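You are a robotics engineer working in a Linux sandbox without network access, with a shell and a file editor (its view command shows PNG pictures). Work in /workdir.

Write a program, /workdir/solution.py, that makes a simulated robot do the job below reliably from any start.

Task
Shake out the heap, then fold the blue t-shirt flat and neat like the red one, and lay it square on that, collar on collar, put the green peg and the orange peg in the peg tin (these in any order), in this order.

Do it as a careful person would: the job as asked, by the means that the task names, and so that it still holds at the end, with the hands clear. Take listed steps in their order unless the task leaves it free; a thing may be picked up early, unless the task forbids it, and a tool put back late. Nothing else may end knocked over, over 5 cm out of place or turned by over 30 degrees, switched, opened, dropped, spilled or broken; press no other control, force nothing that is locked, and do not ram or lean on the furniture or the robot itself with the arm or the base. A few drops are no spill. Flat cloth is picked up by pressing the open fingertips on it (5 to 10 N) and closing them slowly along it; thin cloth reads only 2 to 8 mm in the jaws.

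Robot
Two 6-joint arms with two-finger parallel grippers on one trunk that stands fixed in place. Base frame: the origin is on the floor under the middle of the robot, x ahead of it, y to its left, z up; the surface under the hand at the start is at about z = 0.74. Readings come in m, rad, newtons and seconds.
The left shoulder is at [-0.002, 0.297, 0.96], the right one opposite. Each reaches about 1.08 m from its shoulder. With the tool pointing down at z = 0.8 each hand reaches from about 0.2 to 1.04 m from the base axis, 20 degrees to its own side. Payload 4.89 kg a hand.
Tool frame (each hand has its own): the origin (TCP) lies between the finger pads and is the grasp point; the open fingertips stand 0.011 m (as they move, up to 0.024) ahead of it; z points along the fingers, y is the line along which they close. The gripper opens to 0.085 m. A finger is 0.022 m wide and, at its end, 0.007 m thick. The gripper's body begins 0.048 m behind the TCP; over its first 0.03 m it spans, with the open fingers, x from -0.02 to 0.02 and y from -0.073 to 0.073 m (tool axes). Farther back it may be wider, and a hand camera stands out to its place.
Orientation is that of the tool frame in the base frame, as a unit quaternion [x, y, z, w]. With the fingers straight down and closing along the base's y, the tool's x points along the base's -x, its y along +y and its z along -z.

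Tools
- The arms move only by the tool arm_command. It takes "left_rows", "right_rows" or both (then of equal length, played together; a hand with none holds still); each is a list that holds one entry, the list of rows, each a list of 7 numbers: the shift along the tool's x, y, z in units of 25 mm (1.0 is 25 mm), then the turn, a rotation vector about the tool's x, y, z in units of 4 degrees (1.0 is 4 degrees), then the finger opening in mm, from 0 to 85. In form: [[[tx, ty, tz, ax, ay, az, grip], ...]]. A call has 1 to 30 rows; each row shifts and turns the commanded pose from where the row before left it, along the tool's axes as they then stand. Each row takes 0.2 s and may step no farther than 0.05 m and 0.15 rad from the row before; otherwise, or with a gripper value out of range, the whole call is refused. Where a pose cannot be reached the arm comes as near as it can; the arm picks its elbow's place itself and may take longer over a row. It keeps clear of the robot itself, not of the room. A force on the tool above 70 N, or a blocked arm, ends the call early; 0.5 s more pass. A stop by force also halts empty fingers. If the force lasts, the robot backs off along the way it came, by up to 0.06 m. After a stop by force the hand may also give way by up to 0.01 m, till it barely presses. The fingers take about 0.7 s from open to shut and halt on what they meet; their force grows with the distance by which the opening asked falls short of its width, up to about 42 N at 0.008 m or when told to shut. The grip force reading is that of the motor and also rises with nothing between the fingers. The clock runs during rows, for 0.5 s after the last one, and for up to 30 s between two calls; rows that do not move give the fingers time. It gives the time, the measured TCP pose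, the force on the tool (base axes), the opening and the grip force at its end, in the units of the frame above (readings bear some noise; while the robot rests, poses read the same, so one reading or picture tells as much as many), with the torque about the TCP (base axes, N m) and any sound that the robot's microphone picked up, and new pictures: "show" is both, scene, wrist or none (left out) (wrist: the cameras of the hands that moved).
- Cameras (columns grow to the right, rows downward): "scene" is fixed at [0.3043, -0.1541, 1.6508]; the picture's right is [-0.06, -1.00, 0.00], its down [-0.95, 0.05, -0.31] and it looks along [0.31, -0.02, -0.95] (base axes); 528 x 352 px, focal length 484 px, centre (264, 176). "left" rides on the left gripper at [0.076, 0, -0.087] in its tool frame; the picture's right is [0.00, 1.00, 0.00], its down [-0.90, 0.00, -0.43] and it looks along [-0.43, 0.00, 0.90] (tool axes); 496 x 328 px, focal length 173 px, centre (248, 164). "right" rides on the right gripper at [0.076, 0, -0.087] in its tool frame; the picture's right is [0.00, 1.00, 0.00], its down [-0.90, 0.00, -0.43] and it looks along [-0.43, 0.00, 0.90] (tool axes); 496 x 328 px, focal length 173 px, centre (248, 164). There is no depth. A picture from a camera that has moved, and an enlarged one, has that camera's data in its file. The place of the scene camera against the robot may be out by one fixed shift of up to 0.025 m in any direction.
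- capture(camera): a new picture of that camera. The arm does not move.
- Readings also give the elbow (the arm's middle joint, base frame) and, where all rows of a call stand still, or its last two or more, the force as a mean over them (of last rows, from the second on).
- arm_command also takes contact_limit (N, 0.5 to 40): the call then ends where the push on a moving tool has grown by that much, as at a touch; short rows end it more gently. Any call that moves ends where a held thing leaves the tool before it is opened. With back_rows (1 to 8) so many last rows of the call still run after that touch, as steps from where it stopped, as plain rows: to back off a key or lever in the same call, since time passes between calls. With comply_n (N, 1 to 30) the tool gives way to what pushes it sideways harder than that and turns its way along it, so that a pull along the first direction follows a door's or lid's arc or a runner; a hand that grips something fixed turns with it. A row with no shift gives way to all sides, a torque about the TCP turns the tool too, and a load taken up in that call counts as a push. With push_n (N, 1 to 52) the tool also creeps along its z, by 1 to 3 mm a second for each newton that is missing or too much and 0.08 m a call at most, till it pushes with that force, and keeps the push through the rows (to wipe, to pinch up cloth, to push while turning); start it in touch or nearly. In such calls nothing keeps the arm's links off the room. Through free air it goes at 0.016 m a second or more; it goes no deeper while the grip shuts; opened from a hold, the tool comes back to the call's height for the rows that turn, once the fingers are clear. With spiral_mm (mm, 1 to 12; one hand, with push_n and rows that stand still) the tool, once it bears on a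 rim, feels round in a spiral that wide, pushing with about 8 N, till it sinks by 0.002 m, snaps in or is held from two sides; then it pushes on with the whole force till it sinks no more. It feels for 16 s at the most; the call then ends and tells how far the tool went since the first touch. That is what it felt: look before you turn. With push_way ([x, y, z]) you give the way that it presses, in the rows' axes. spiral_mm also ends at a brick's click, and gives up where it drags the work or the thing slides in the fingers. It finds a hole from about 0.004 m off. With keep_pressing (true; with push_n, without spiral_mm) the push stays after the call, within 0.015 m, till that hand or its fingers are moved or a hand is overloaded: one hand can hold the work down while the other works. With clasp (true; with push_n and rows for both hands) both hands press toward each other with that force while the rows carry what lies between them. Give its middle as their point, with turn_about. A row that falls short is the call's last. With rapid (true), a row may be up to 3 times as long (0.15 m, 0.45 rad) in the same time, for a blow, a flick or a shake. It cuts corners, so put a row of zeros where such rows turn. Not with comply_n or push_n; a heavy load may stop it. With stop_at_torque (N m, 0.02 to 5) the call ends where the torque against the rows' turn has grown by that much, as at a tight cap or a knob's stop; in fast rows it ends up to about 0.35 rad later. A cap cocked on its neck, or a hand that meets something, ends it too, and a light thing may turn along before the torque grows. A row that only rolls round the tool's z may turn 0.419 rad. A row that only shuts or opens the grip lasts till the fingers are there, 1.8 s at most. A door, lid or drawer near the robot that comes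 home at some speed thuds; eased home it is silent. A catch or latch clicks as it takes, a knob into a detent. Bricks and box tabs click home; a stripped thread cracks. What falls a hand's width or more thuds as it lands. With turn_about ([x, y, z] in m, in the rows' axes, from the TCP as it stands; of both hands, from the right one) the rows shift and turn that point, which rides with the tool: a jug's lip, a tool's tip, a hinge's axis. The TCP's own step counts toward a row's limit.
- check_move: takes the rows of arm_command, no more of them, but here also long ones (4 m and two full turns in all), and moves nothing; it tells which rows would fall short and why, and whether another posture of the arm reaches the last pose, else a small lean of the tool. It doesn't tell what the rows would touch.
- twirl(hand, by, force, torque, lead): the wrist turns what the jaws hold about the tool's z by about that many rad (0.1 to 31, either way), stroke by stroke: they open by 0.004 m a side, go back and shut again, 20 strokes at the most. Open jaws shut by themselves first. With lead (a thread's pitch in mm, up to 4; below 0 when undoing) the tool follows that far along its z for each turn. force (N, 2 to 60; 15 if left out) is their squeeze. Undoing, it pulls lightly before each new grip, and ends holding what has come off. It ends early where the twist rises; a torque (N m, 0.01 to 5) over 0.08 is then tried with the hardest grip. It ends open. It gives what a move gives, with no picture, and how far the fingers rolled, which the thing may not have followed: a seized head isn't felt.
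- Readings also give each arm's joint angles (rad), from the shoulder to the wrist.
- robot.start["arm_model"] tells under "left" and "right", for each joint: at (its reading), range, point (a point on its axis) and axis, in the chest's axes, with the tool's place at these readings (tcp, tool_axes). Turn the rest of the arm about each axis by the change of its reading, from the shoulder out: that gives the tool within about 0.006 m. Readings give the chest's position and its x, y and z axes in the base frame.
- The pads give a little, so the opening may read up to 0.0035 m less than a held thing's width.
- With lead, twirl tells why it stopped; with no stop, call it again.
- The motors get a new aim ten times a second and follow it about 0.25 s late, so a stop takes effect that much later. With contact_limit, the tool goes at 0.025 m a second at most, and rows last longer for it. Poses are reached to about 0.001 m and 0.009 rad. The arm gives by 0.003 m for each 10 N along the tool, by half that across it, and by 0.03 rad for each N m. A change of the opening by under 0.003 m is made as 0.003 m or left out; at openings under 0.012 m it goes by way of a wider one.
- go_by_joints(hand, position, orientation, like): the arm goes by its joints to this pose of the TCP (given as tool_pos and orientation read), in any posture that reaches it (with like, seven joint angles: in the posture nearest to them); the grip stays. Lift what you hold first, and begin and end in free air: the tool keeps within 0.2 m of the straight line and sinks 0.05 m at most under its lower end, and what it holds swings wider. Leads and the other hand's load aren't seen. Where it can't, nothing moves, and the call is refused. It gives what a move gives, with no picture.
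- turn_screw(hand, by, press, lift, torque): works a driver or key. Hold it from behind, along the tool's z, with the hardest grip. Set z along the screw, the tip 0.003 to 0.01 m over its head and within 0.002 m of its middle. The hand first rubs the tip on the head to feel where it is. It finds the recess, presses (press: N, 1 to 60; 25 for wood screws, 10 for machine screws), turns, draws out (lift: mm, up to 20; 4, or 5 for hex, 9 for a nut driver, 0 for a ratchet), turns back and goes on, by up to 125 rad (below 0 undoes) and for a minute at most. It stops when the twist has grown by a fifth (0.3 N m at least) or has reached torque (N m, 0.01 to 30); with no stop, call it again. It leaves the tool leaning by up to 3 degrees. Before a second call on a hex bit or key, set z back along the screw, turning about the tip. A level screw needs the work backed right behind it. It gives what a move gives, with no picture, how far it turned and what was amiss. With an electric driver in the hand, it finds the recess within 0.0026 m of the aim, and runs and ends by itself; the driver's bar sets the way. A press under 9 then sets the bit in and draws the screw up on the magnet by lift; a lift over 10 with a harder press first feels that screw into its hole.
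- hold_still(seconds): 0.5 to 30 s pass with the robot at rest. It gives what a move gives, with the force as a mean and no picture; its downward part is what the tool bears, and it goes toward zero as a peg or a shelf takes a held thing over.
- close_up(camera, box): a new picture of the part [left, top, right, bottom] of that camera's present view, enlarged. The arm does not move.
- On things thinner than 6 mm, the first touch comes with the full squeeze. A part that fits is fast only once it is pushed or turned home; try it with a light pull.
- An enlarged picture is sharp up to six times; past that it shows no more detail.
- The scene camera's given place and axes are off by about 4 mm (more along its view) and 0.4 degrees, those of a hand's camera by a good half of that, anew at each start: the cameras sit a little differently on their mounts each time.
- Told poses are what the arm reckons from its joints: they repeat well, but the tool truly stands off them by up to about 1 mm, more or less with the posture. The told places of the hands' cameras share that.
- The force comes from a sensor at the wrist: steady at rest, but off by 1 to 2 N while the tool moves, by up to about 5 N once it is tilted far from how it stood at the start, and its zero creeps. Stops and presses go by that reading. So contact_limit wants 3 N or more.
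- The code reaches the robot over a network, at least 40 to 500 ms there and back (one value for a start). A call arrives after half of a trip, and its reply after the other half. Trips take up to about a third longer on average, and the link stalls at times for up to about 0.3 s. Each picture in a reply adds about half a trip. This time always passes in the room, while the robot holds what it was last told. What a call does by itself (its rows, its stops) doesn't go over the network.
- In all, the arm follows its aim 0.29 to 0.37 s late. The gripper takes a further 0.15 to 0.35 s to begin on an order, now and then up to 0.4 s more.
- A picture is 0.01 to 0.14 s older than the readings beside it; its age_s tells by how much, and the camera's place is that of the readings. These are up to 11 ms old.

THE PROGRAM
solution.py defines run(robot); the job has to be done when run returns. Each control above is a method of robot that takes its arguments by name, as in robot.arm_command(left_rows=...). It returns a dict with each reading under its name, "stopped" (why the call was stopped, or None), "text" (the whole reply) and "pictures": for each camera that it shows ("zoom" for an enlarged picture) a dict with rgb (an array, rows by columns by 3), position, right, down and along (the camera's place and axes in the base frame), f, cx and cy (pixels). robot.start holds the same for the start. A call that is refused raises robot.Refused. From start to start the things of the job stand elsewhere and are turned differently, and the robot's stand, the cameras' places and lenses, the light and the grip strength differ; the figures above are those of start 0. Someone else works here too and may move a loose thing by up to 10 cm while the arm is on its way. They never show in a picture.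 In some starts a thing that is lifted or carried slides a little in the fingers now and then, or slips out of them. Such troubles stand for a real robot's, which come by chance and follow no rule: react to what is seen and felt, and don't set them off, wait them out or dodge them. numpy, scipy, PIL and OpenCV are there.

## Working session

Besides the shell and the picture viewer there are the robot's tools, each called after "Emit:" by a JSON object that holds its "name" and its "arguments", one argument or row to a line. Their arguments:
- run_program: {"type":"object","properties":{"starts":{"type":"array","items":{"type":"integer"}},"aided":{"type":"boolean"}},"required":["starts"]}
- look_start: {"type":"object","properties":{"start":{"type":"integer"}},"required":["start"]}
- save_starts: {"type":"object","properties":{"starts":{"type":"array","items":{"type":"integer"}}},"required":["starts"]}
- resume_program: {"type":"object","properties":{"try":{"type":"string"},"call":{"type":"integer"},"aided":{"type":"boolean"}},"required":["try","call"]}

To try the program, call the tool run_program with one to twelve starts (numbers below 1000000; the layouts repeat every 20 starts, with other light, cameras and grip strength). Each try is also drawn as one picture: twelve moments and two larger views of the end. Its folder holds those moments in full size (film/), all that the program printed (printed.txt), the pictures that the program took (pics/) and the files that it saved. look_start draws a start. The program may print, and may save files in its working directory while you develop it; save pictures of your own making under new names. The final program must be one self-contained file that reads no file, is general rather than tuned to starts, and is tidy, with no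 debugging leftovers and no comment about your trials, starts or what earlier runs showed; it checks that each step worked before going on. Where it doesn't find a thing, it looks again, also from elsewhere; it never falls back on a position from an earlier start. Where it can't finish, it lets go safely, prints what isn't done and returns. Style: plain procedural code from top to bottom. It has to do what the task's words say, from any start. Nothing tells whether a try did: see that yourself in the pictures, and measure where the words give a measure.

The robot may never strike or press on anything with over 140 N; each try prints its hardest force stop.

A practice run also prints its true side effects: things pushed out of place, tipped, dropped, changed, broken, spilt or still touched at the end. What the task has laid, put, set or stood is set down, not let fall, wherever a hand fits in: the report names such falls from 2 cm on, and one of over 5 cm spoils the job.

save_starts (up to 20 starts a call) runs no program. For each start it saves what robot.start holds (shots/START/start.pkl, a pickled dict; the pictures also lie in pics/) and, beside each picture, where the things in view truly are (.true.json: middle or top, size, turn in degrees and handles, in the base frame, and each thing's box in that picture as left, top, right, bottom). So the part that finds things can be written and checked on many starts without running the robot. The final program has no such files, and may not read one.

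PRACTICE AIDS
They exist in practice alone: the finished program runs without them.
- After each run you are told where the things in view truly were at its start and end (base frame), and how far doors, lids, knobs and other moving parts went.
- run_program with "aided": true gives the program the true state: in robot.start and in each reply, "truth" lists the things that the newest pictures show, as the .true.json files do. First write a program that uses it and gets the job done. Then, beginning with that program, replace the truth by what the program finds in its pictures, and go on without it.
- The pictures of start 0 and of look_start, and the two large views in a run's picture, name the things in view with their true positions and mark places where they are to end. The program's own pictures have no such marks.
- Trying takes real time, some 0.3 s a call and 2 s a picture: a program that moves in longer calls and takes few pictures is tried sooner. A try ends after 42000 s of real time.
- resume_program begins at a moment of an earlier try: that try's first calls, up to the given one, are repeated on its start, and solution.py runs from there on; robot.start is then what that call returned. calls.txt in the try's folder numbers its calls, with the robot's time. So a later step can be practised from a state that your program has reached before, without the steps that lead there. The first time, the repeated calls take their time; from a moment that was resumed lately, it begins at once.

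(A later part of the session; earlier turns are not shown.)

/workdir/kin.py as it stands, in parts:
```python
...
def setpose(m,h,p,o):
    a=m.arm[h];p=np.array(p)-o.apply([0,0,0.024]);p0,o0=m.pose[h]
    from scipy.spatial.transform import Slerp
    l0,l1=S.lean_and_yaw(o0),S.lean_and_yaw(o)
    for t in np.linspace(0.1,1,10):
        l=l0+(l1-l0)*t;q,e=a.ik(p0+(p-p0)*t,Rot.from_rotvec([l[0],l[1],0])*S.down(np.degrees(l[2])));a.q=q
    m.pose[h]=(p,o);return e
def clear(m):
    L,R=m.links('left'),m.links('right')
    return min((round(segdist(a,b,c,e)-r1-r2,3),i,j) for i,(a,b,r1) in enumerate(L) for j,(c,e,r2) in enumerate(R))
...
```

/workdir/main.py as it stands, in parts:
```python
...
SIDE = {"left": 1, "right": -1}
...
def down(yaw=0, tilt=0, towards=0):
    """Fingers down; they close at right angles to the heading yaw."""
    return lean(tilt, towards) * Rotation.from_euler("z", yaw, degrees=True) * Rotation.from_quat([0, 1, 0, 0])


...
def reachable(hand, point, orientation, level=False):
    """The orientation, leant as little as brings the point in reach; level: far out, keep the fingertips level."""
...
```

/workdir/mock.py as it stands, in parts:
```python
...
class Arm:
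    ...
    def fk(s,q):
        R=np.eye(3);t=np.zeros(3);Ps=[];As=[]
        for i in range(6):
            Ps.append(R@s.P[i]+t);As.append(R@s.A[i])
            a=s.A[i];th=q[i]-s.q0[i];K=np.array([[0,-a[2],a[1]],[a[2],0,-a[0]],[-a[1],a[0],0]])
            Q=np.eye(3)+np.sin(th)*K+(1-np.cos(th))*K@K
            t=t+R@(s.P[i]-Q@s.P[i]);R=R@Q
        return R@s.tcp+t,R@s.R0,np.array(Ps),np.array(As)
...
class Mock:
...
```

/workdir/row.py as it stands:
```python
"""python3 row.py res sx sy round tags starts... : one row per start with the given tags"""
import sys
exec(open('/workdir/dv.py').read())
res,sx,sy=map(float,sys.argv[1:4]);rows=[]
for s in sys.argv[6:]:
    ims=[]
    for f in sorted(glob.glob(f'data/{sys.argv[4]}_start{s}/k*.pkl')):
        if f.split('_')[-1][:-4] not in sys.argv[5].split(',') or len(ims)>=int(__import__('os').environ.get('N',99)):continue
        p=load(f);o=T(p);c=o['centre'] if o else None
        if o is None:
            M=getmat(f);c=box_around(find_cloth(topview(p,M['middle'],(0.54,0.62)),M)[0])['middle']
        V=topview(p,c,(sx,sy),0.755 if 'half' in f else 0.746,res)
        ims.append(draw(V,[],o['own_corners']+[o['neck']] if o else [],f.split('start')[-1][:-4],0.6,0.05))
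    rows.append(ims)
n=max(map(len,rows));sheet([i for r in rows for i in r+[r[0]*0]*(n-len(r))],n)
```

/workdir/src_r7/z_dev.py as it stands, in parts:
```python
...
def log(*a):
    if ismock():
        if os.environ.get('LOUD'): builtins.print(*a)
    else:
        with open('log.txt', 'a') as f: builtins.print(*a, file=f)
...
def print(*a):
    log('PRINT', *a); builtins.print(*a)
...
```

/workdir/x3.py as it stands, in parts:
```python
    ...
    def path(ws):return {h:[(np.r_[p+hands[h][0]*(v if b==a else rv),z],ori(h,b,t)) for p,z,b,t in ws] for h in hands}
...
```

View /workdir/v/b.png

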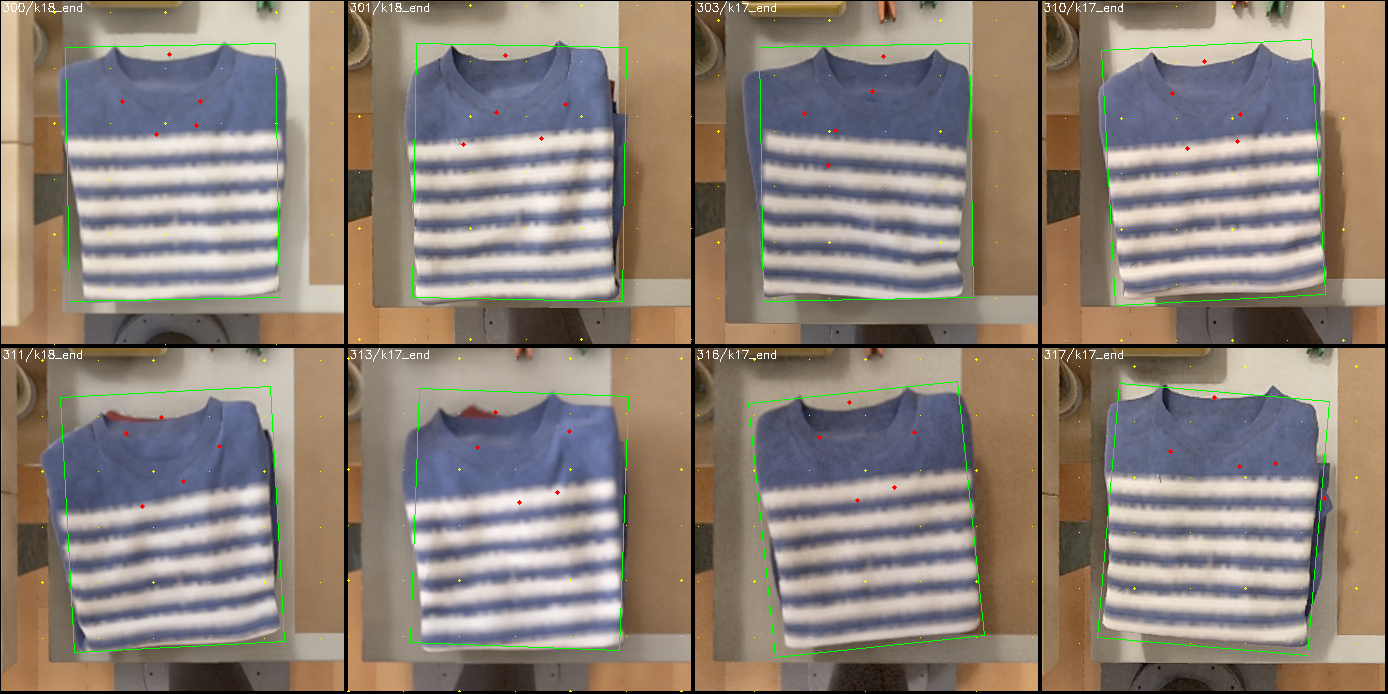

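View /workdir/v/a.png

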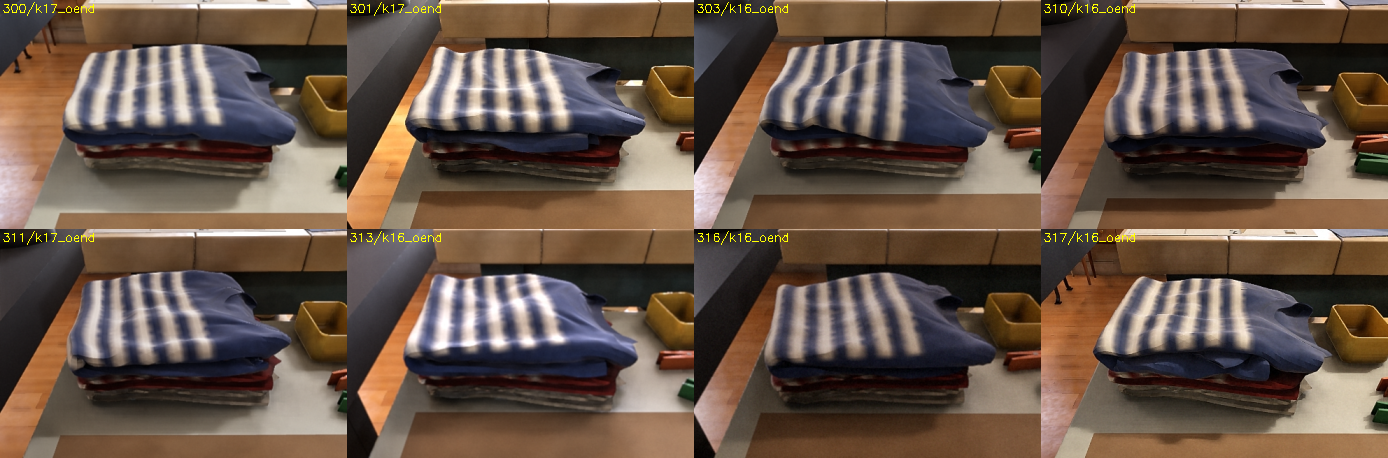

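```bash
cd /workdir; python3 row.py 0.0028 0.56 0.58 012 top,sleeve,corner,tuck,half,letgo 319 317 301 311 313 309; grep -n "fold_in_half\|PRINT" data/012_start319/log.txt | head -20;  grep -n "fold_in_half\|PRINT\|let_go\|TEXT" data/012_start309/log.txt | cut -c1-220 | head -50
```

```text
81:59 fold_in_half/pinch t=188.8 l:[ 0.327 -0.338  0.754] F[-1  1  1] o=36.0 r:[ 0.327 -0.469  0.752] F[0 0 1] o=36.0  
82:60 fold_in_half/pinch t=198.8 l:[ 0.329 -0.342  0.747] F[0 1 8] o=2.0 r:[ 0.328 -0.468  0.745] F[ 0 -2  6] o=2.0  
83:61 fold_in_half t=200.2 l:[ 0.313 -0.343  0.784] F[ 0  0 -1] o=2.0 r:[ 0.313 -0.469  0.783] F[ 0  0 -1] o=2.0  
84:62 fold_in_half/turn_over t=204.2 l:[ 0.707 -0.303  0.76 ] F[-1  1  1] o=1.5 r:[ 0.717 -0.436  0.759] F[0 0 0] o=2.0  
85:63 fold_in_half/release t=207.4 l:[ 0.722 -0.301  0.831] F[-2  1  0] o=29.9 r:[ 0.732 -0.434  0.83 ] F[0 0 0] o=29.9  
90:PRINT While working on the t-shirt, the bundle came out untidy.
71:51 fold_in_half/pinch t=152.2 l:[ 0.328 -0.343  0.755] F[0 0 1] o=36.5 r:[ 0.322 -0.476  0.751] F[ 1 -1  1] o=35.5  
72:52 fold_in_half/pinch t=157.7 l:[ 0.329 -0.348  0.746] F[0 1 8] o=1.6 r:[ 0.322 -0.476  0.745] F[2 0 7] o=1.9  
73:53 fold_in_half t=159.0 l:[ 0.314 -0.348  0.781] F[ 1 -1 -1] o=1.6 r:[ 0.307 -0.476  0.784] F[1 0 0] o=1.9  
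74:54 fold_in_half t=160.3 l:[ 0.364 -0.348  0.862] F[0 0 0] o=1.6 r:[ 0.357 -0.477  0.864] F[1 0 0] o=1.9  
75:55 fold_in_half t=163.9 l:[ 0.364 -0.348  0.862] F[0 0 0] o=0.0  
76:PRINT While folding the t-shirt in half, TEST.
77:56 let_go t=165.4 l:[ 0.321 -0.348  0.8  ] F[1 0 1] o=0.0 r:[ 0.314 -0.476  0.8  ] F[1 0 1] o=1.9  
78:57 let_go t=168.1 l:[ 0.321 -0.348  0.752] F[1 0 0] o=0.0 r:[ 0.315 -0.477  0.753] F[1 0 2] o=1.9  
79:58 let_go/release t=171.2 l:[ 0.321 -0.348  0.832] F[0 0 0] o=35.8 r:[ 0.314 -0.476  0.832] F[2 0 1] o=35.8  
83:61 fold_in_half/pinch t=179.9 l:[ 0.322 -0.327  0.848] F[ 1 -1 -1] o=35.8 r:[ 0.337 -0.504  0.861] F[ 0 -1  1] o=36.5  stopped in row 16 (left hand): the arm was blocked (arm near the other arm); the commanded pose is
84:    TEXT time_s: 179.9 | left_tool_pos: [0.3212, -0.3196, 0.8714] | left_orientation: [-0.661, 0.736, -0.118, -0.088] | left_ft_force: [0.9, -0.7, -0.8] | left_moment: [0.0, 0.15, -0.04] | left_opening: 0.0358 | left_
85:PRINT While folding the t-shirt in half, a move was stopped: stopped in row 16 (left hand): the arm was blocked (arm near the other arm); the commanded pose is now the measured one.
86:62 let_go/release t=183.1 l:[ 0.324 -0.324  0.929] F[ 1  0 -1] o=35.8 r:[ 0.339 -0.502  0.941] F[1 0 1] o=36.5  
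90:65 fold_in_half/pinch t=190.7 l:[ 0.314 -0.347  0.836] F[1 0 1] o=35.8 r:[ 0.319 -0.507  0.839] F[2 0 1] o=35.8  
91:    TEXT time_s: 190.7 | left_tool_pos: [0.3128, -0.3393, 0.8593] | left_orientation: [-0.688, 0.708, -0.122, -0.097] | left_ft_force: [0.9, -0.1, 0.6] | left_moment: [0.02, 0.13, -0.04] | left_opening: 0.0358 | left_
92:PRINT While folding the t-shirt in half, an arm fell short of its goal.
93:66 let_go/release t=192.6 l:[ 0.314 -0.346  0.844] F[1 0 0] o=35.8 r:[ 0.319 -0.507  0.846] F[ 1 -1  1] o=35.8  
94:    TEXT time_s: 192.6 | left_tool_pos: [0.3128, -0.3391, 0.8664] | left_orientation: [-0.688, 0.708, -0.123, -0.097] | left_ft_force: [0.7, -0.4, -0.1] | left_moment: [0.04, 0.09, -0.06] | left_opening: 0.0358 | left
95:PRINT While letting go, an arm fell short of its goal.
99:PRINT While working on the t-shirt, it could not be folded in half.
100:69 let_go/release t=199.6 l:[0.538 0.076 1.021] F[ 0  0 -1] o=35.8 r:[ 0.594 -0.425  1.132] F[0 0 1] o=35.8  
110:    TEXT time_s: 217.5 | left_tool_pos: [0.5864, -0.2686, 1.1268] | left_orientation: [0.691, 0.691, -0.15, 0.154] | left_ft_force: [0.3, -0.5, -0.4] | left_moment: [0.03, 0.02, 0.01] | left_opening: 0.0038 | left_gr
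111:PRINT While spreading the t-shirt, a move was stopped: stopped in row 10 (right hand): the held thing left the tool; the commanded pose is now the measured one.
112:75 let_go t=220.3 l:[ 0.537 -0.298  0.801] F[1 0 1] o=3.8 r:[ 0.538 -0.549  0.801] F[1 0 1] o=0.0  
113:76 let_go t=222.5 l:[ 0.538 -0.298  0.773] F[0 0 4] o=3.8 r:[ 0.538 -0.549  0.77 ] F[ 2 -1  0] o=0.0  stopped in row 2 (left hand): the force on the tool changed by as much as was asked; the commanded pose now lies o
114:77 let_go/release t=226.0 l:[ 0.537 -0.298  0.851] F[ 1  0 -1] o=35.8 r:[ 0.538 -0.549  0.849] F[ 1 -1  0] o=35.8  
126:PRINT While spreading the t-shirt, the cloth slipped out of the fingers.
127:85 let_go t=254.7 l:[ 0.538 -0.271  0.8  ] F[0 0 1] o=4.8 r:[ 0.539 -0.575  0.8  ] F[ 1 -1  1] o=0.0  
128:86 let_go t=257.5 l:[ 0.539 -0.271  0.761] F[0 0 5] o=4.8 r:[ 0.538 -0.575  0.757] F[ 1 -1  1] o=0.0  stopped in row 2 (left hand): the force on the tool changed by as much as was asked; the commanded pose now lies o
129:87 let_go/release t=261.2 l:[ 0.539 -0.272  0.839] F[ 1  0 -1] o=35.5 r:[ 0.539 -0.576  0.837] F[ 1 -1  0] o=35.8  
```

View /workdir/v/a.png

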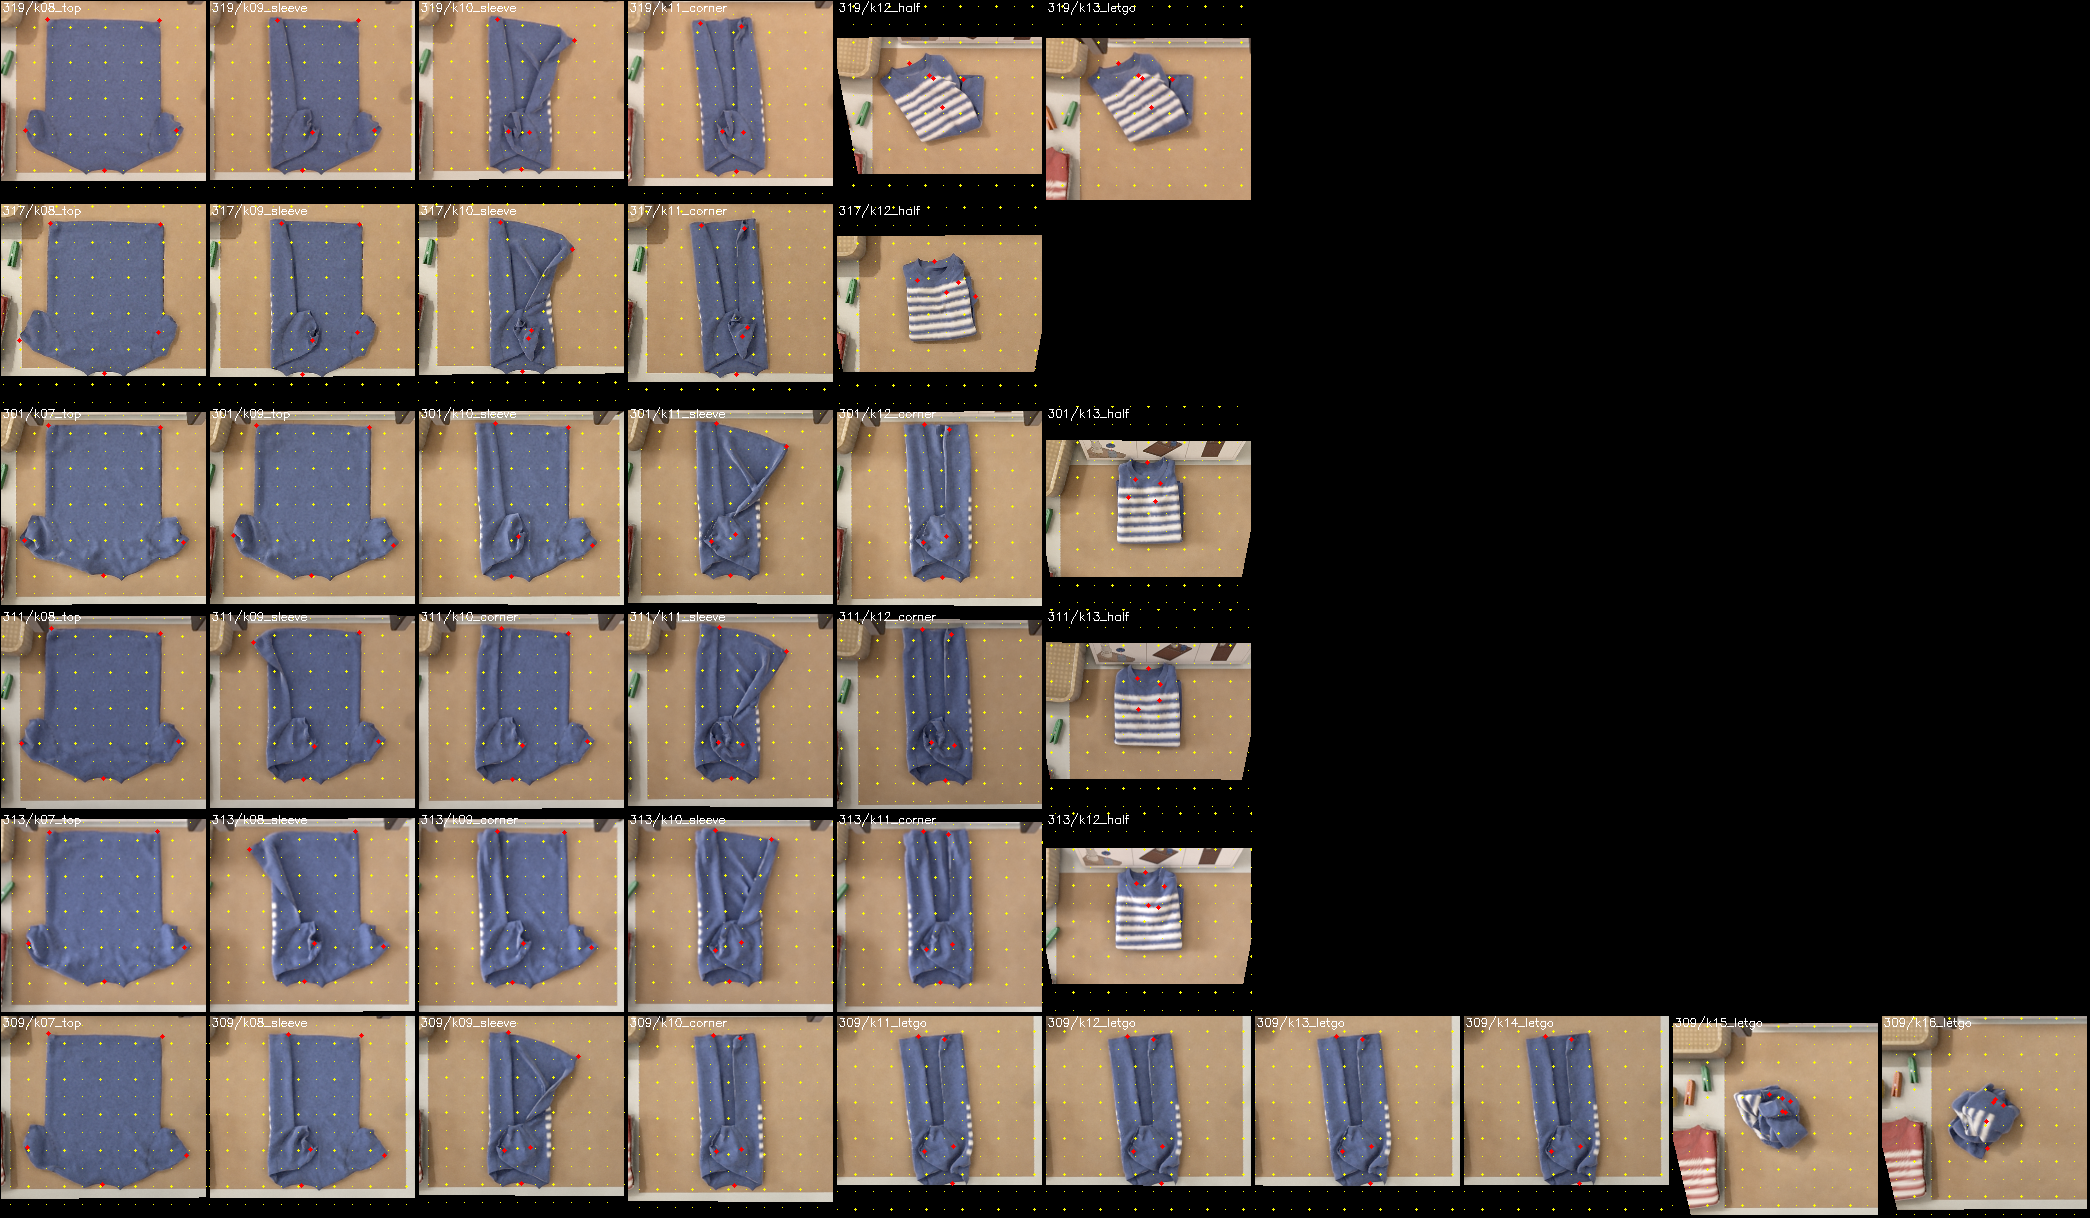

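```bash
cd /workdir; python3 - <<'E'
import glob,re
for f in sorted(glob.glob('data/01[012]_start*/log.txt')):
    L=[l for l in open(f) if re.match(r'\d+ fold_in_half',l)]
    out=[]
    for l in L[:6]:
        if 'release' in l: continue
        o=re.findall(r'o=([\d.]+)',l)
        if float(o[0])>30: 
            out.append('|'); continue
        out.append('/'.join(o)+('*' if 'stopped' in l else ''))
    p=[l for l in L if 'pinch' in l and 'o=3' not in l][:1]
    print(f[5:17],' '.join(out), re.sub(r'.*? l:','l:',p[0].strip()) if p else '')
E
```

```text
010_start261  
010_start262 | 6.4/6.4 5.8/6.1 5.8/6.1 l:[ 0.33  -0.315  0.747] F[-1  0  8] o=6.4 r:[ 0.337 -0.455  0.745] F[2 0 7] o=6.4
010_start263  
010_start264  
010_start267  
010_start270 | 3.0/3.3 3.0/3.0 3.0/3.0 
010_start271  
010_start273 | 4.3/4.0 2.3/2.0 2.3/2.0 l:[ 0.349 -0.345  0.746] F[-1  0  7] o=4.3 r:[ 0.334 -0.472  0.745] F[ 1 -1  7] o=4.0
010_start274 | 2.4/3.6 2.4/3.2 2.4/3.2 
010_start275 | 5.3/2.3 2.0/2.0 2.0/2.0 l:[ 0.342 -0.315  0.748] F[1 1 7] o=5.3 r:[ 0.338 -0.462  0.744] F[1 0 7] o=2.3
010_start276 | 3.3/5.1 2.7/2.4* 
010_start277  
011_start281  
011_start283 | 1.6/2.1 1.6/2.1 1.6/2.1 l:[ 0.309 -0.253  0.747] F[1 1 6] o=1.6 r:[ 0.335 -0.382  0.744] F[1 0 6] o=2.1
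011_start286 | 6.7/2.0 3.2/2.0 3.2/2.0 l:[ 0.337 -0.265  0.747] F[2 1 7] o=6.7 r:[ 0.34  -0.399  0.744] F[ 2 -1  7] o=2.0
011_start288 | 2.7/1.5 2.4/1.5 2.4/1.5 l:[ 0.324 -0.325  0.748] F[0 0 8] o=2.7 r:[ 0.32  -0.445  0.745] F[0 0 7] o=1.5
011_start289  
011_start290 | 1.6/1.9 1.6/1.9 1.6/1.9 l:[ 0.308 -0.197  0.748] F[2 1 7] o=1.6 r:[ 0.321 -0.313  0.744] F[2 1 7] o=1.9
011_start291 | 6.8/2.4 0.0/2.0* l:[ 0.326 -0.213  0.747] F[0 1 7] o=6.8 r:[ 0.318 -0.344  0.745] F[2 0 6] o=2.4
011_start293 | 8.3/4.5 4.5/4.0 4.5/4.0 l:[ 0.329 -0.369  0.746] F[1 0 8] o=8.3 r:[ 0.336 -0.497  0.744] F[1 0 6] o=4.5
011_start295 | 2.0/3.6 2.0/3.6 2.0/3.6 
011_start296 | 3.2/3.5 3.2/3.2 3.2/3.2 
011_start297 | 0.0/1.5 | 6.5/4.9 5.7/2.3 5.7/2.3 l:[ 0.338 -0.368  0.746] F[2 2 6] o=0.0 r:[ 0.336 -0.499  0.744] F[0 2 9] o=1.5
011_start299 | 3.6/5.6 3.2/5.2 3.2/5.2 
012_start300 | 5.9/2.5 2.5/2.5 2.5/2.5 l:[ 0.359 -0.318  0.747] F[1 0 6] o=5.9 r:[ 0.351 -0.448  0.744] F[1 0 5] o=2.5
012_start301 | 5.3/2.5 2.5/2.5 2.5/2.5 l:[ 0.319 -0.239  0.747] F[1 2 8] o=5.3 r:[ 0.315 -0.363  0.745] F[2 0 6] o=2.5
012_start303 | 5.2/1.6 2.9/1.6 2.9/1.6 l:[ 0.331 -0.209  0.746] F[-1  1  8] o=5.2 r:[ 0.308 -0.344  0.744] F[2 0 7] o=1.6
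012_start306 | 5.9/4.4 2.0/4.0 2.0/4.0 l:[ 0.323 -0.264  0.747] F[ 2  1 10] o=5.9 r:[ 0.318 -0.391  0.745] F[0 1 7] o=4.4
012_start307 | 0.0/2.0 | 7.5/3.2 3.2/2.9 3.2/2.9 l:[ 0.34  -0.265  0.745] F[1 3 6] o=0.0 r:[ 0.325 -0.404  0.745] F[ 1 -1  7] o=2.0
012_start309 | 1.6/1.9 1.6/1.9 1.6/1.9 0.0 | l:[ 0.329 -0.348  0.746] F[0 1 8] o=1.6 r:[ 0.322 -0.476  0.745] F[2 0 7] o=1.9
012_start310 | 2.9/4.8 2.4/4.5 2.4/4.5 l:[ 0.334 -0.167  0.749] F[1 0 7] o=2.9 r:[ 0.325 -0.305  0.744] F[1 0 7] o=4.8
012_start311 | 4.4/3.9 2.1/3.7 2.1/2.1 
012_start313 | 6.8/6.0 2.8/3.6 2.8/3.6 l:[ 0.318 -0.353  0.747] F[3 1 8] o=6.8 r:[ 0.322 -0.487  0.745] F[ 0 -1  7] o=6.0
012_start316 | 2.0/2.0 2.0/2.0 2.0/2.0 l:[ 0.319 -0.308  0.747] F[0 1 7] o=2.0 r:[ 0.321 -0.432  0.745] F[0 1 6] o=2.0
012_start317 | 7.1/3.7 2.3/3.7 2.3/3.7 
012_start319 | 2.0/2.0 2.0/2.0 1.5/2.0 l:[ 0.329 -0.342  0.747] F[0 1 8] o=2.0 r:[ 0.328 -0.468  0.745] F[ 0 -2  6] o=2.0
```

```bash
cd /workdir; grep -h "seen\|PRINT\|->" data/012_start319/log.txt | sed -n '20,200p' | grep -v "find_hem -> None" | cut -c1-150 | tail -32; python3 row.py 0.0032 0.56 0.6 012 lay1,hem,top,letgo 319 306 307 309
```

```text
     lies_flat -> True
     sleeve_tip -> [0.131 0.223]
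    seen sleeve top 0.765 open 0.73
     sleeve_tip -> [0.121 0.224]
    seen sleeve top 0.771 open 0.53
    seen corner top 0.77 open 0.51
    seen half top 0.795 open 0.33
     measure_bundle -> {'frame': (([ 0.537, -0.372]), (14.721)), 'width': (0.226), 'length': (0.240), 'excess': (0.021), 'askew': (3.520)}
     is_neat -> False
PRINT While working on the t-shirt, the bundle came out untidy.
    seen letgo top 0.795 open 0.33
     front_is_up -> True
    seen lay1 top 0.782 open 0.46
     front_is_up -> True
    seen lay1 top 0.777 open 0.52
     front_is_up -> False
    seen lay1 top 0.78 open 0.59
     find_hem -> (([ 0.655, -0.402]), (-0.072))
     find_back -> None
     front_is_up -> False
    seen hem top 0.773 open 0.76
     find_hem -> (([ 0.713, -0.404]), (-2.028))
     find_back -> None
     front_is_up -> False
    seen hem top 0.781 open 0.72
     find_hem -> (([ 0.715, -0.404]), (-3.149))
     find_back -> None
     front_is_up -> False
    seen hem top 0.778 open 0.71
     front_is_up -> False
    seen lay1 top 0.777 open 0.61
     front_is_up -> False
```

View /workdir/v/a.png

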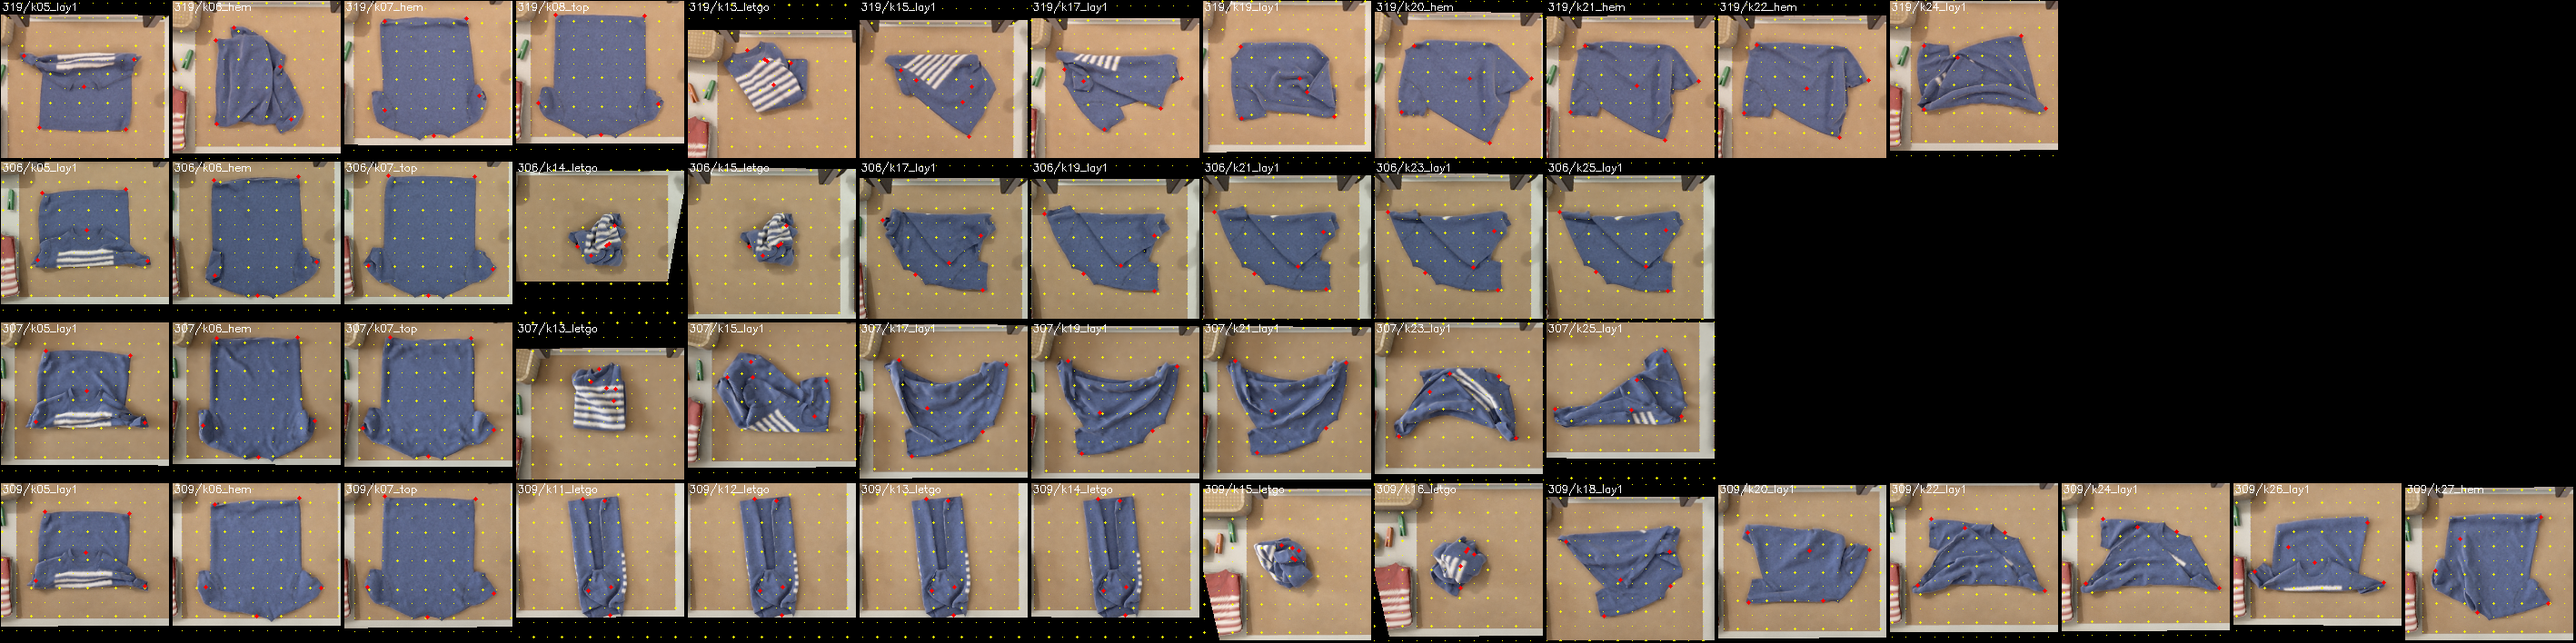

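```bash
cd /workdir; grep "TEXT" data/012_start309/log.txt | head -2 | cut -c1-900; for d in data/011_* data/012_*; do echo -n "${d: -3}: "; ls $d | sed 's/k[0-9]*_//; s/.pkl//' | grep -v "^mat\|^look\|log.txt\|^scene\|^o\|peg" | tr '\n' ' '; echo; done; cat kin.py | head -30
```

```text
    TEXT time_s: 179.9 | left_tool_pos: [0.3212, -0.3196, 0.8714] | left_orientation: [-0.661, 0.736, -0.118, -0.088] | left_ft_force: [0.9, -0.7, -0.8] | left_moment: [0.0, 0.15, -0.04] | left_opening: 0.0358 | left_gripper_force: 0.0 | left_joint angles: [1.018, 0.7, 0.0, 1.431, 2.398, 1.44, 2.498] | left_elbow: [0.1978, 0.1829, 1.285] | right_tool_pos: [0.3391, -0.5061, 0.8849] | right_orientation: [-0.665, 0.744, 0.065, -0.006] | right_ft_force: [0.5, -1.3, 0.7] | right_moment: [0.16, 0.06, -0.03] | right_opening: 0.0365 | right_gripper_force: 0.0 | right_joint angles: [-0.768, -0.302, 0.0, 2.492, 2.058, 1.573, -2.229] | right_elbow: [-0.0262, -0.327, 1.366] | left joints allow a turn about the tool's z of: [0.698, -0.524] | right 
    TEXT time_s: 190.7 | left_tool_pos: [0.3128, -0.3393, 0.8593] | left_orientation: [-0.688, 0.708, -0.122, -0.097] | left_ft_force: [0.9, -0.1, 0.6] | left_moment: [0.02, 0.13, -0.04] | left_opening: 0.0358 | left_gripper_force: 0.0 | left_joint angles: [1.042, 0.747, 0.0, 1.391, 2.426, 1.443, 2.604] | left_elbow: [0.2001, 0.1671, 1.2721] | left hand out of reach, approached as far as the arm can: row 15 (row 15: the arm would meet the other arm; short by 0.012 m and 0.035 rad) | right_tool_pos: [0.3205, -0.5096, 0.863] | right_orientation: [0.71, -0.702, -0.057, -0.007] | right_ft_force: [1.5, -0.5, 1.2] | right_moment: [0.09, 0.19, 0.01] | right_opening: 0.0358 | right_gripper_force: 0.1 | right_joint angles: [-0.845, -0.323, 
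281: lay1 hem top sleeve corner sleeve corner letgo unfolded lay1 hem hem hem letgo lay1 lay1 lay1 hem hem top 
283: lay1 hem hem top sleeve corner sleeve corner half end 
286: lay1 hem top sleeve sleeve corner half letgo unfolded lay1 lay1 lay1 lay1 lay1 lay1 hem top 
288: lay1 hem hem top sleeve sleeve corner half end 
289: lay1 hem lay1 lay1 hem top 
290: lay1 hem top sleeve corner sleeve corner half end 
291: lay1 hem hem top sleeve corner sleeve corner letgo unfolded letgo lay1 lay1 lay1 lay1 hem hem hem top top top letgo 
293: lay1 hem top sleeve sleeve corner half end letgo 
295: lay1 hem top sleeve corner sleeve corner half end end end 
296: lay1 hem top sleeve corner sleeve corner half end letgo 
297: lay1 hem hem top sleeve sleeve corner half end 
299: lay1 hem hem top top sleeve sleeve corner half end letgo 
300: lay1 hem hem top sleeve corner sleeve corner half end 
301: lay1 hem top hem top sleeve sleeve corner half end 
303: lay1 hem hem top sleeve sleeve corner half end 
306: lay1 hem top sleeve sleeve corner half letgo letgo lay1 lay1 lay1 lay1 lay1 
307: lay1 hem top sleeve corner sleeve corner half letgo lay1 lay1 lay1 lay1 lay1 lay1 
309: lay1 hem top sleeve sleeve corner letgo letgo letgo letgo letgo letgo lay1 lay1 lay1 lay1 lay1 hem 
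310: lay1 hem top sleeve corner sleeve corner half end 
311: lay1 hem hem top sleeve corner sleeve corner half end 
313: lay1 hem top sleeve corner sleeve corner half end 
316: lay1 hem top sleeve corner sleeve corner half end 
317: lay1 hem hem top sleeve sleeve corner half end 
319: lay1 hem hem top sleeve sleeve corner half letgo lay1 lay1 lay1 hem hem hem lay1 
import numpy as np,mock,solution as S
from mock import *
np.set_printoptions(precision=3,suppress=True,linewidth=200)
def setpose(m,h,p,o):
    a=m.arm[h];p=np.array(p)-o.apply([0,0,0.024]);p0,o0=m.pose[h]
    from scipy.spatial.transform import Slerp
    l0,l1=S.lean_and_yaw(o0),S.lean_and_yaw(o)
    for t in np.linspace(0.1,1,10):
        l=l0+(l1-l0)*t;q,e=a.ik(p0+(p-p0)*t,Rot.from_rotvec([l[0],l[1],0])*S.down(np.degrees(l[2])));a.q=q
    m.pose[h]=(p,o);return e
def clear(m):
    L,R=m.links('left'),m.links('right')
    return min((round(segdist(a,b,c,e)-r1-r2,3),i,j) for i,(a,b,r1) in enumerate(L) for j,(c,e,r2) in enumerate(R))
if __name__=='__main__':
  for n,hd,l,r in(('273 fail',0,[0.282,-0.345,0.805],[0.268,-0.471,0.808]),('273 ok',0,[0.278,-0.344,0.782],[0.263,-0.471,0.782]),('275 fail',0,[0.26,-0.315,0.798],[0.252,-0.461,0.806]),('276 fail',11,[0.297,-0.338,0.766],[0.317,-0.483,0.765]),('276 ok',11,[0.349,-0.328,0.747],[0.369,-0.473,0.744]),
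    ('274 ok',1,[0.283,-0.328,0.784],[0.28,-0.463,0.783]),('270 ok',0,[0.253,-0.178,0.784],[0.249,-0.316,0.783]),('262 ok',3,[0.289,-0.317,0.784],[0.296,-0.457,0.782])):
    m=Mock(0);m.S=S
    for h,p,t in(('left',l,20),('right',r,4)):
        o=S.reachable(h,np.array(p),S.down(hd+90,t,hd-90*S.SIDE[h]));e=setpose(m,h,p,o)
    print(n,clear(m),m.arm['left'].q,m.arm['right'].q)
  for h in('left','right'):print(m.arm[h].fk(m.arm[h].q)[2])
```

```bash
cd /workdir; cat > /tmp/k2.py <<'E'
import sys;sys.path.insert(0,'/workdir')
from kin import *
import json
def byq(st,ql,qr):
    m=Mock(st);m.S=S
    for h,q in(('left',ql),('right',qr)):m.arm[h].q=np.array(q)[[0,1,3,4,5,6]]
    return m
m=byq(9,[1.018,0.7,0,1.431,2.398,1.44,2.498],[-0.768,-0.302,0,2.492,2.058,1.573,-2.229]);print(clear(m),m.arm['left'].fk(m.arm['left'].q)[0],m.arm['right'].fk(m.arm['right'].q)[0])
print(m.arm['left'].fk(m.arm['left'].q)[2],m.arm['right'].fk(m.arm['right'].q)[2]);print(m.arm['left'].rng)
for l,r in(([0.314,-0.347,0.836],[0.319,-0.507,0.839]),([0.328,-0.343,0.755],[0.322,-0.476,0.751]),([0.314,-0.348,0.781],[0.307,-0.476,0.784]),([0.318,-0.353,0.82],[0.322,-0.487,0.82]),([0.3,-0.37,0.82],[0.3,-0.497,0.82]),([0.33,-0.42,0.82],[0.33,-0.55,0.82])):
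  for yaw,sp in((90,(20,4)),(90,(14,10)),(-90,(4,4)),(-90,(8,0)),(-90,(10,4))):
    m=Mock(9);m.S=S;E=[]
    for h,p,t in(('left',l,sp[0]),('right',r,sp[1])):
        o=S.reachable(h,np.array(p),S.down(yaw if h=='left' else 90,t,-90*S.SIDE[h]));E.append(setpose(m,h,p,o))
    print(l,yaw,sp,clear(m),np.round(E,3),m.arm['left'].q)
E
python3 /tmp/k2.py
```

```text
(np.float64(0.044), 7, 0) [ 0.321 -0.319  0.872] [ 0.34  -0.505  0.885]
[[ 0.06   0.42   0.96 ]
 [-0.057  0.348  0.96 ]
 [ 0.198  0.183  1.285]
 [ 0.372 -0.099  1.077]
 [ 0.264 -0.166  1.077]
 [ 0.317 -0.277  1.008]] [[ 0.06  -0.42   0.96 ]
 [ 0.156 -0.321  0.96 ]
 [-0.026 -0.327  1.366]
 [ 0.204 -0.549  1.138]
 [ 0.292 -0.457  1.138]
 [ 0.353 -0.517  1.026]]
[[-2.967  2.967]
 [-1.658  1.955]
 [ 0.035  2.862]
 [-1.152  4.765]
 [-2.967  2.967]
 [-3.054  3.054]]
[0.314, -0.347, 0.836] 90 (20, 4) (np.float64(0.031), 7, 0) [0. 0.] [1.025 0.743 1.414 2.458 1.392 2.623]
[0.314, -0.347, 0.836] 90 (14, 10) (np.float64(0.024), 7, 0) [0. 0.] [1.044 0.769 1.314 2.296 1.449 2.627]
[0.314, -0.347, 0.836] -90 (4, 4) (np.float64(0.029), 7, 0) [0. 0.] [ 1.073  0.84   1.12   2.021  1.538 -0.496]
[0.314, -0.347, 0.836] -90 (8, 0) (np.float64(0.035), 7, 0) [0. 0.] [ 1.062  0.808  1.202  2.132  1.503 -0.505]
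[0.314, -0.347, 0.836] -90 (10, 4) (np.float64(0.029), 7, 0) [0. 0.] [ 1.056  0.793  1.241  2.186  1.485 -0.508]
[0.328, -0.343, 0.755] 90 (20, 4) (np.float64(0.035), 6, 3) [0. 0.] [1.005 0.862 1.437 2.597 1.387 2.604]
[0.328, -0.343, 0.755] 90 (14, 10) (np.float64(0.038), 6, 3) [0. 0.] [1.024 0.879 1.346 2.435 1.445 2.609]
[0.328, -0.343, 0.755] -90 (4, 4) (np.float64(0.031), 3, 3) [0. 0.] [ 1.055  0.934  1.166  2.162  1.536 -0.515]
[0.328, -0.343, 0.755] -90 (8, 0) (np.float64(0.03), 3, 3) [0. 0.] [ 1.043  0.908  1.243  2.272  1.501 -0.523]
[0.328, -0.343, 0.755] -90 (10, 4) (np.float64(0.043), 3, 0) [0. 0.] [ 1.037  0.897  1.279  2.327  1.482 -0.527]
[0.314, -0.348, 0.781] 90 (20, 4) (np.float64(0.035), 6, 3) [0. 0.] [1.025 0.822 1.433 2.557 1.393 2.623]
[0.314, -0.348, 0.781] 90 (14, 10) (np.float64(0.03), 3, 0) [0. 0.] [1.044 0.842 1.34  2.394 1.449 2.628]
[0.314, -0.348, 0.781] -90 (4, 4) (np.float64(0.027), 3, 0) [0. 0.] [ 1.074  0.902  1.155  2.118  1.538 -0.496]
[0.314, -0.348, 0.781] -90 (8, 0) (np.float64(0.029), 3, 3) [0. 0.] [ 1.062  0.874  1.233  2.229  1.503 -0.504]
[0.314, -0.348, 0.781] -90 (10, 4) (np.float64(0.031), 3, 0) [0. 0.] [ 1.056  0.862  1.27   2.284  1.485 -0.508]
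[0.318, -0.353, 0.82] 90 (20, 4) (np.float64(0.035), 6, 3) [0. 0.] [1.024 0.778 1.396 2.475 1.392 2.622]
[0.318, -0.353, 0.82] 90 (14, 10) (np.float64(0.036), 3, 0) [0. 0.] [1.043 0.804 1.297 2.312 1.449 2.627]
[0.318, -0.353, 0.82] -90 (4, 4) (np.float64(0.029), 3, 3) [0. 0.] [ 1.073  0.873  1.101  2.035  1.538 -0.497]
[0.318, -0.353, 0.82] -90 (8, 0) (np.float64(0.028), 3, 3) [0. 0.] [ 1.061  0.841  1.184  2.147  1.503 -0.506]
[0.318, -0.353, 0.82] -90 (10, 4) (np.float64(0.04), 3, 0) [0. 0.] [ 1.055  0.827  1.223  2.202  1.485 -0.509]
[0.3, -0.37, 0.82] 90 (20, 4) (np.float64(0.02), 3, 0) [0. 0.] [1.058 0.799 1.357 2.463 1.402 2.655]
[0.3, -0.37, 0.82] 90 (14, 10) (np.float64(0.012), 3, 0) [0. 0.] [1.075 0.826 1.254 2.296 1.456 2.658]
[0.3, -0.37, 0.82] -90 (4, 4) (np.float64(0.018), 3, 0) [0. 0.] [ 1.103  0.9    1.05   2.012  1.539 -0.467]
[0.3, -0.37, 0.82] -90 (8, 0) (np.float64(0.022), 3, 0) [0. 0.] [ 1.092  0.866  1.137  2.127  1.507 -0.475]
[0.3, -0.37, 0.82] -90 (10, 4) (np.float64(0.017), 3, 0) [0. 0.] [ 1.086  0.851  1.178  2.184  1.49  -0.478]
[0.33, -0.42, 0.82] 90 (20, 4) (np.float64(0.028), 6, 3) [0. 0.] [1.056 0.924 1.113 2.344 1.402 2.653]
[0.33, -0.42, 0.82] 90 (14, 10) (np.float64(0.029), 3, 0) [0. 0.] [1.072 0.962 0.99  2.168 1.455 2.655]
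[0.33, -0.42, 0.82] -90 (4, 4) (np.float64(0.02), 3, 3) [0. 0.] [ 1.098  1.066  0.726  1.855  1.539 -0.472]
[0.33, -0.42, 0.82] -90 (8, 0) (np.float64(0.018), 3, 3) [0. 0.] [ 1.088  1.018  0.843  1.985  1.506 -0.479]
[0.33, -0.42, 0.82] -90 (10, 4) (np.float64(0.033), 3, 0) [0. 0.] [ 1.083  0.997  0.895  2.047  1.489 -0.482]
```

```bash
cd /workdir; for d in runs/012_*; do echo "$d $(stat -c %y $d/printed.txt | cut -c12-19) $(stat -c %y $d/k01_mat.pkl | cut -c12-19) $(stat -c %y $d/log.txt | cut -c12-19) $(tail -1 $d/calls.txt | cut -c1-60)"; done; nproc; cat /workdir/watch.sh
```

```text
runs/012_start300 15:33:51 13:34:38 15:33:51 89 296.1 s close_up
runs/012_start301 15:41:28 13:34:34 15:41:28 122 363.9 s close_up
runs/012_start303 15:27:22 13:33:33 15:27:22 84 252.9 s close_up
runs/012_start306 16:59:45 13:34:35 16:59:45 144 501.7 s arm_command
runs/012_start307 16:32:35 13:33:33 16:32:35 143 476.6 s arm_command
runs/012_start309 16:38:57 13:33:30 16:38:57 155 485.2 s arm_command
runs/012_start310 15:26:52 13:33:33 15:26:52 111 311.3 s close_up
runs/012_start311 15:31:40 13:34:34 15:31:40 89 285.4 s close_up
runs/012_start313 15:24:10 13:33:32 15:24:10 112 294.5 s close_up
runs/012_start316 15:19:20 13:34:34 15:19:20 112 293.7 s close_up
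runs/012_start317 15:26:39 13:33:33 15:26:39 83 249.8 s close_up
runs/012_start319 16:48:02 13:34:37 16:48:02 144 478.7 s arm_command
2
while true; do date +%T; ps -eo pid,pcpu,rss,etime,args --sort=-pcpu | head -6 | cut -c1-150; sleep 120; done
```

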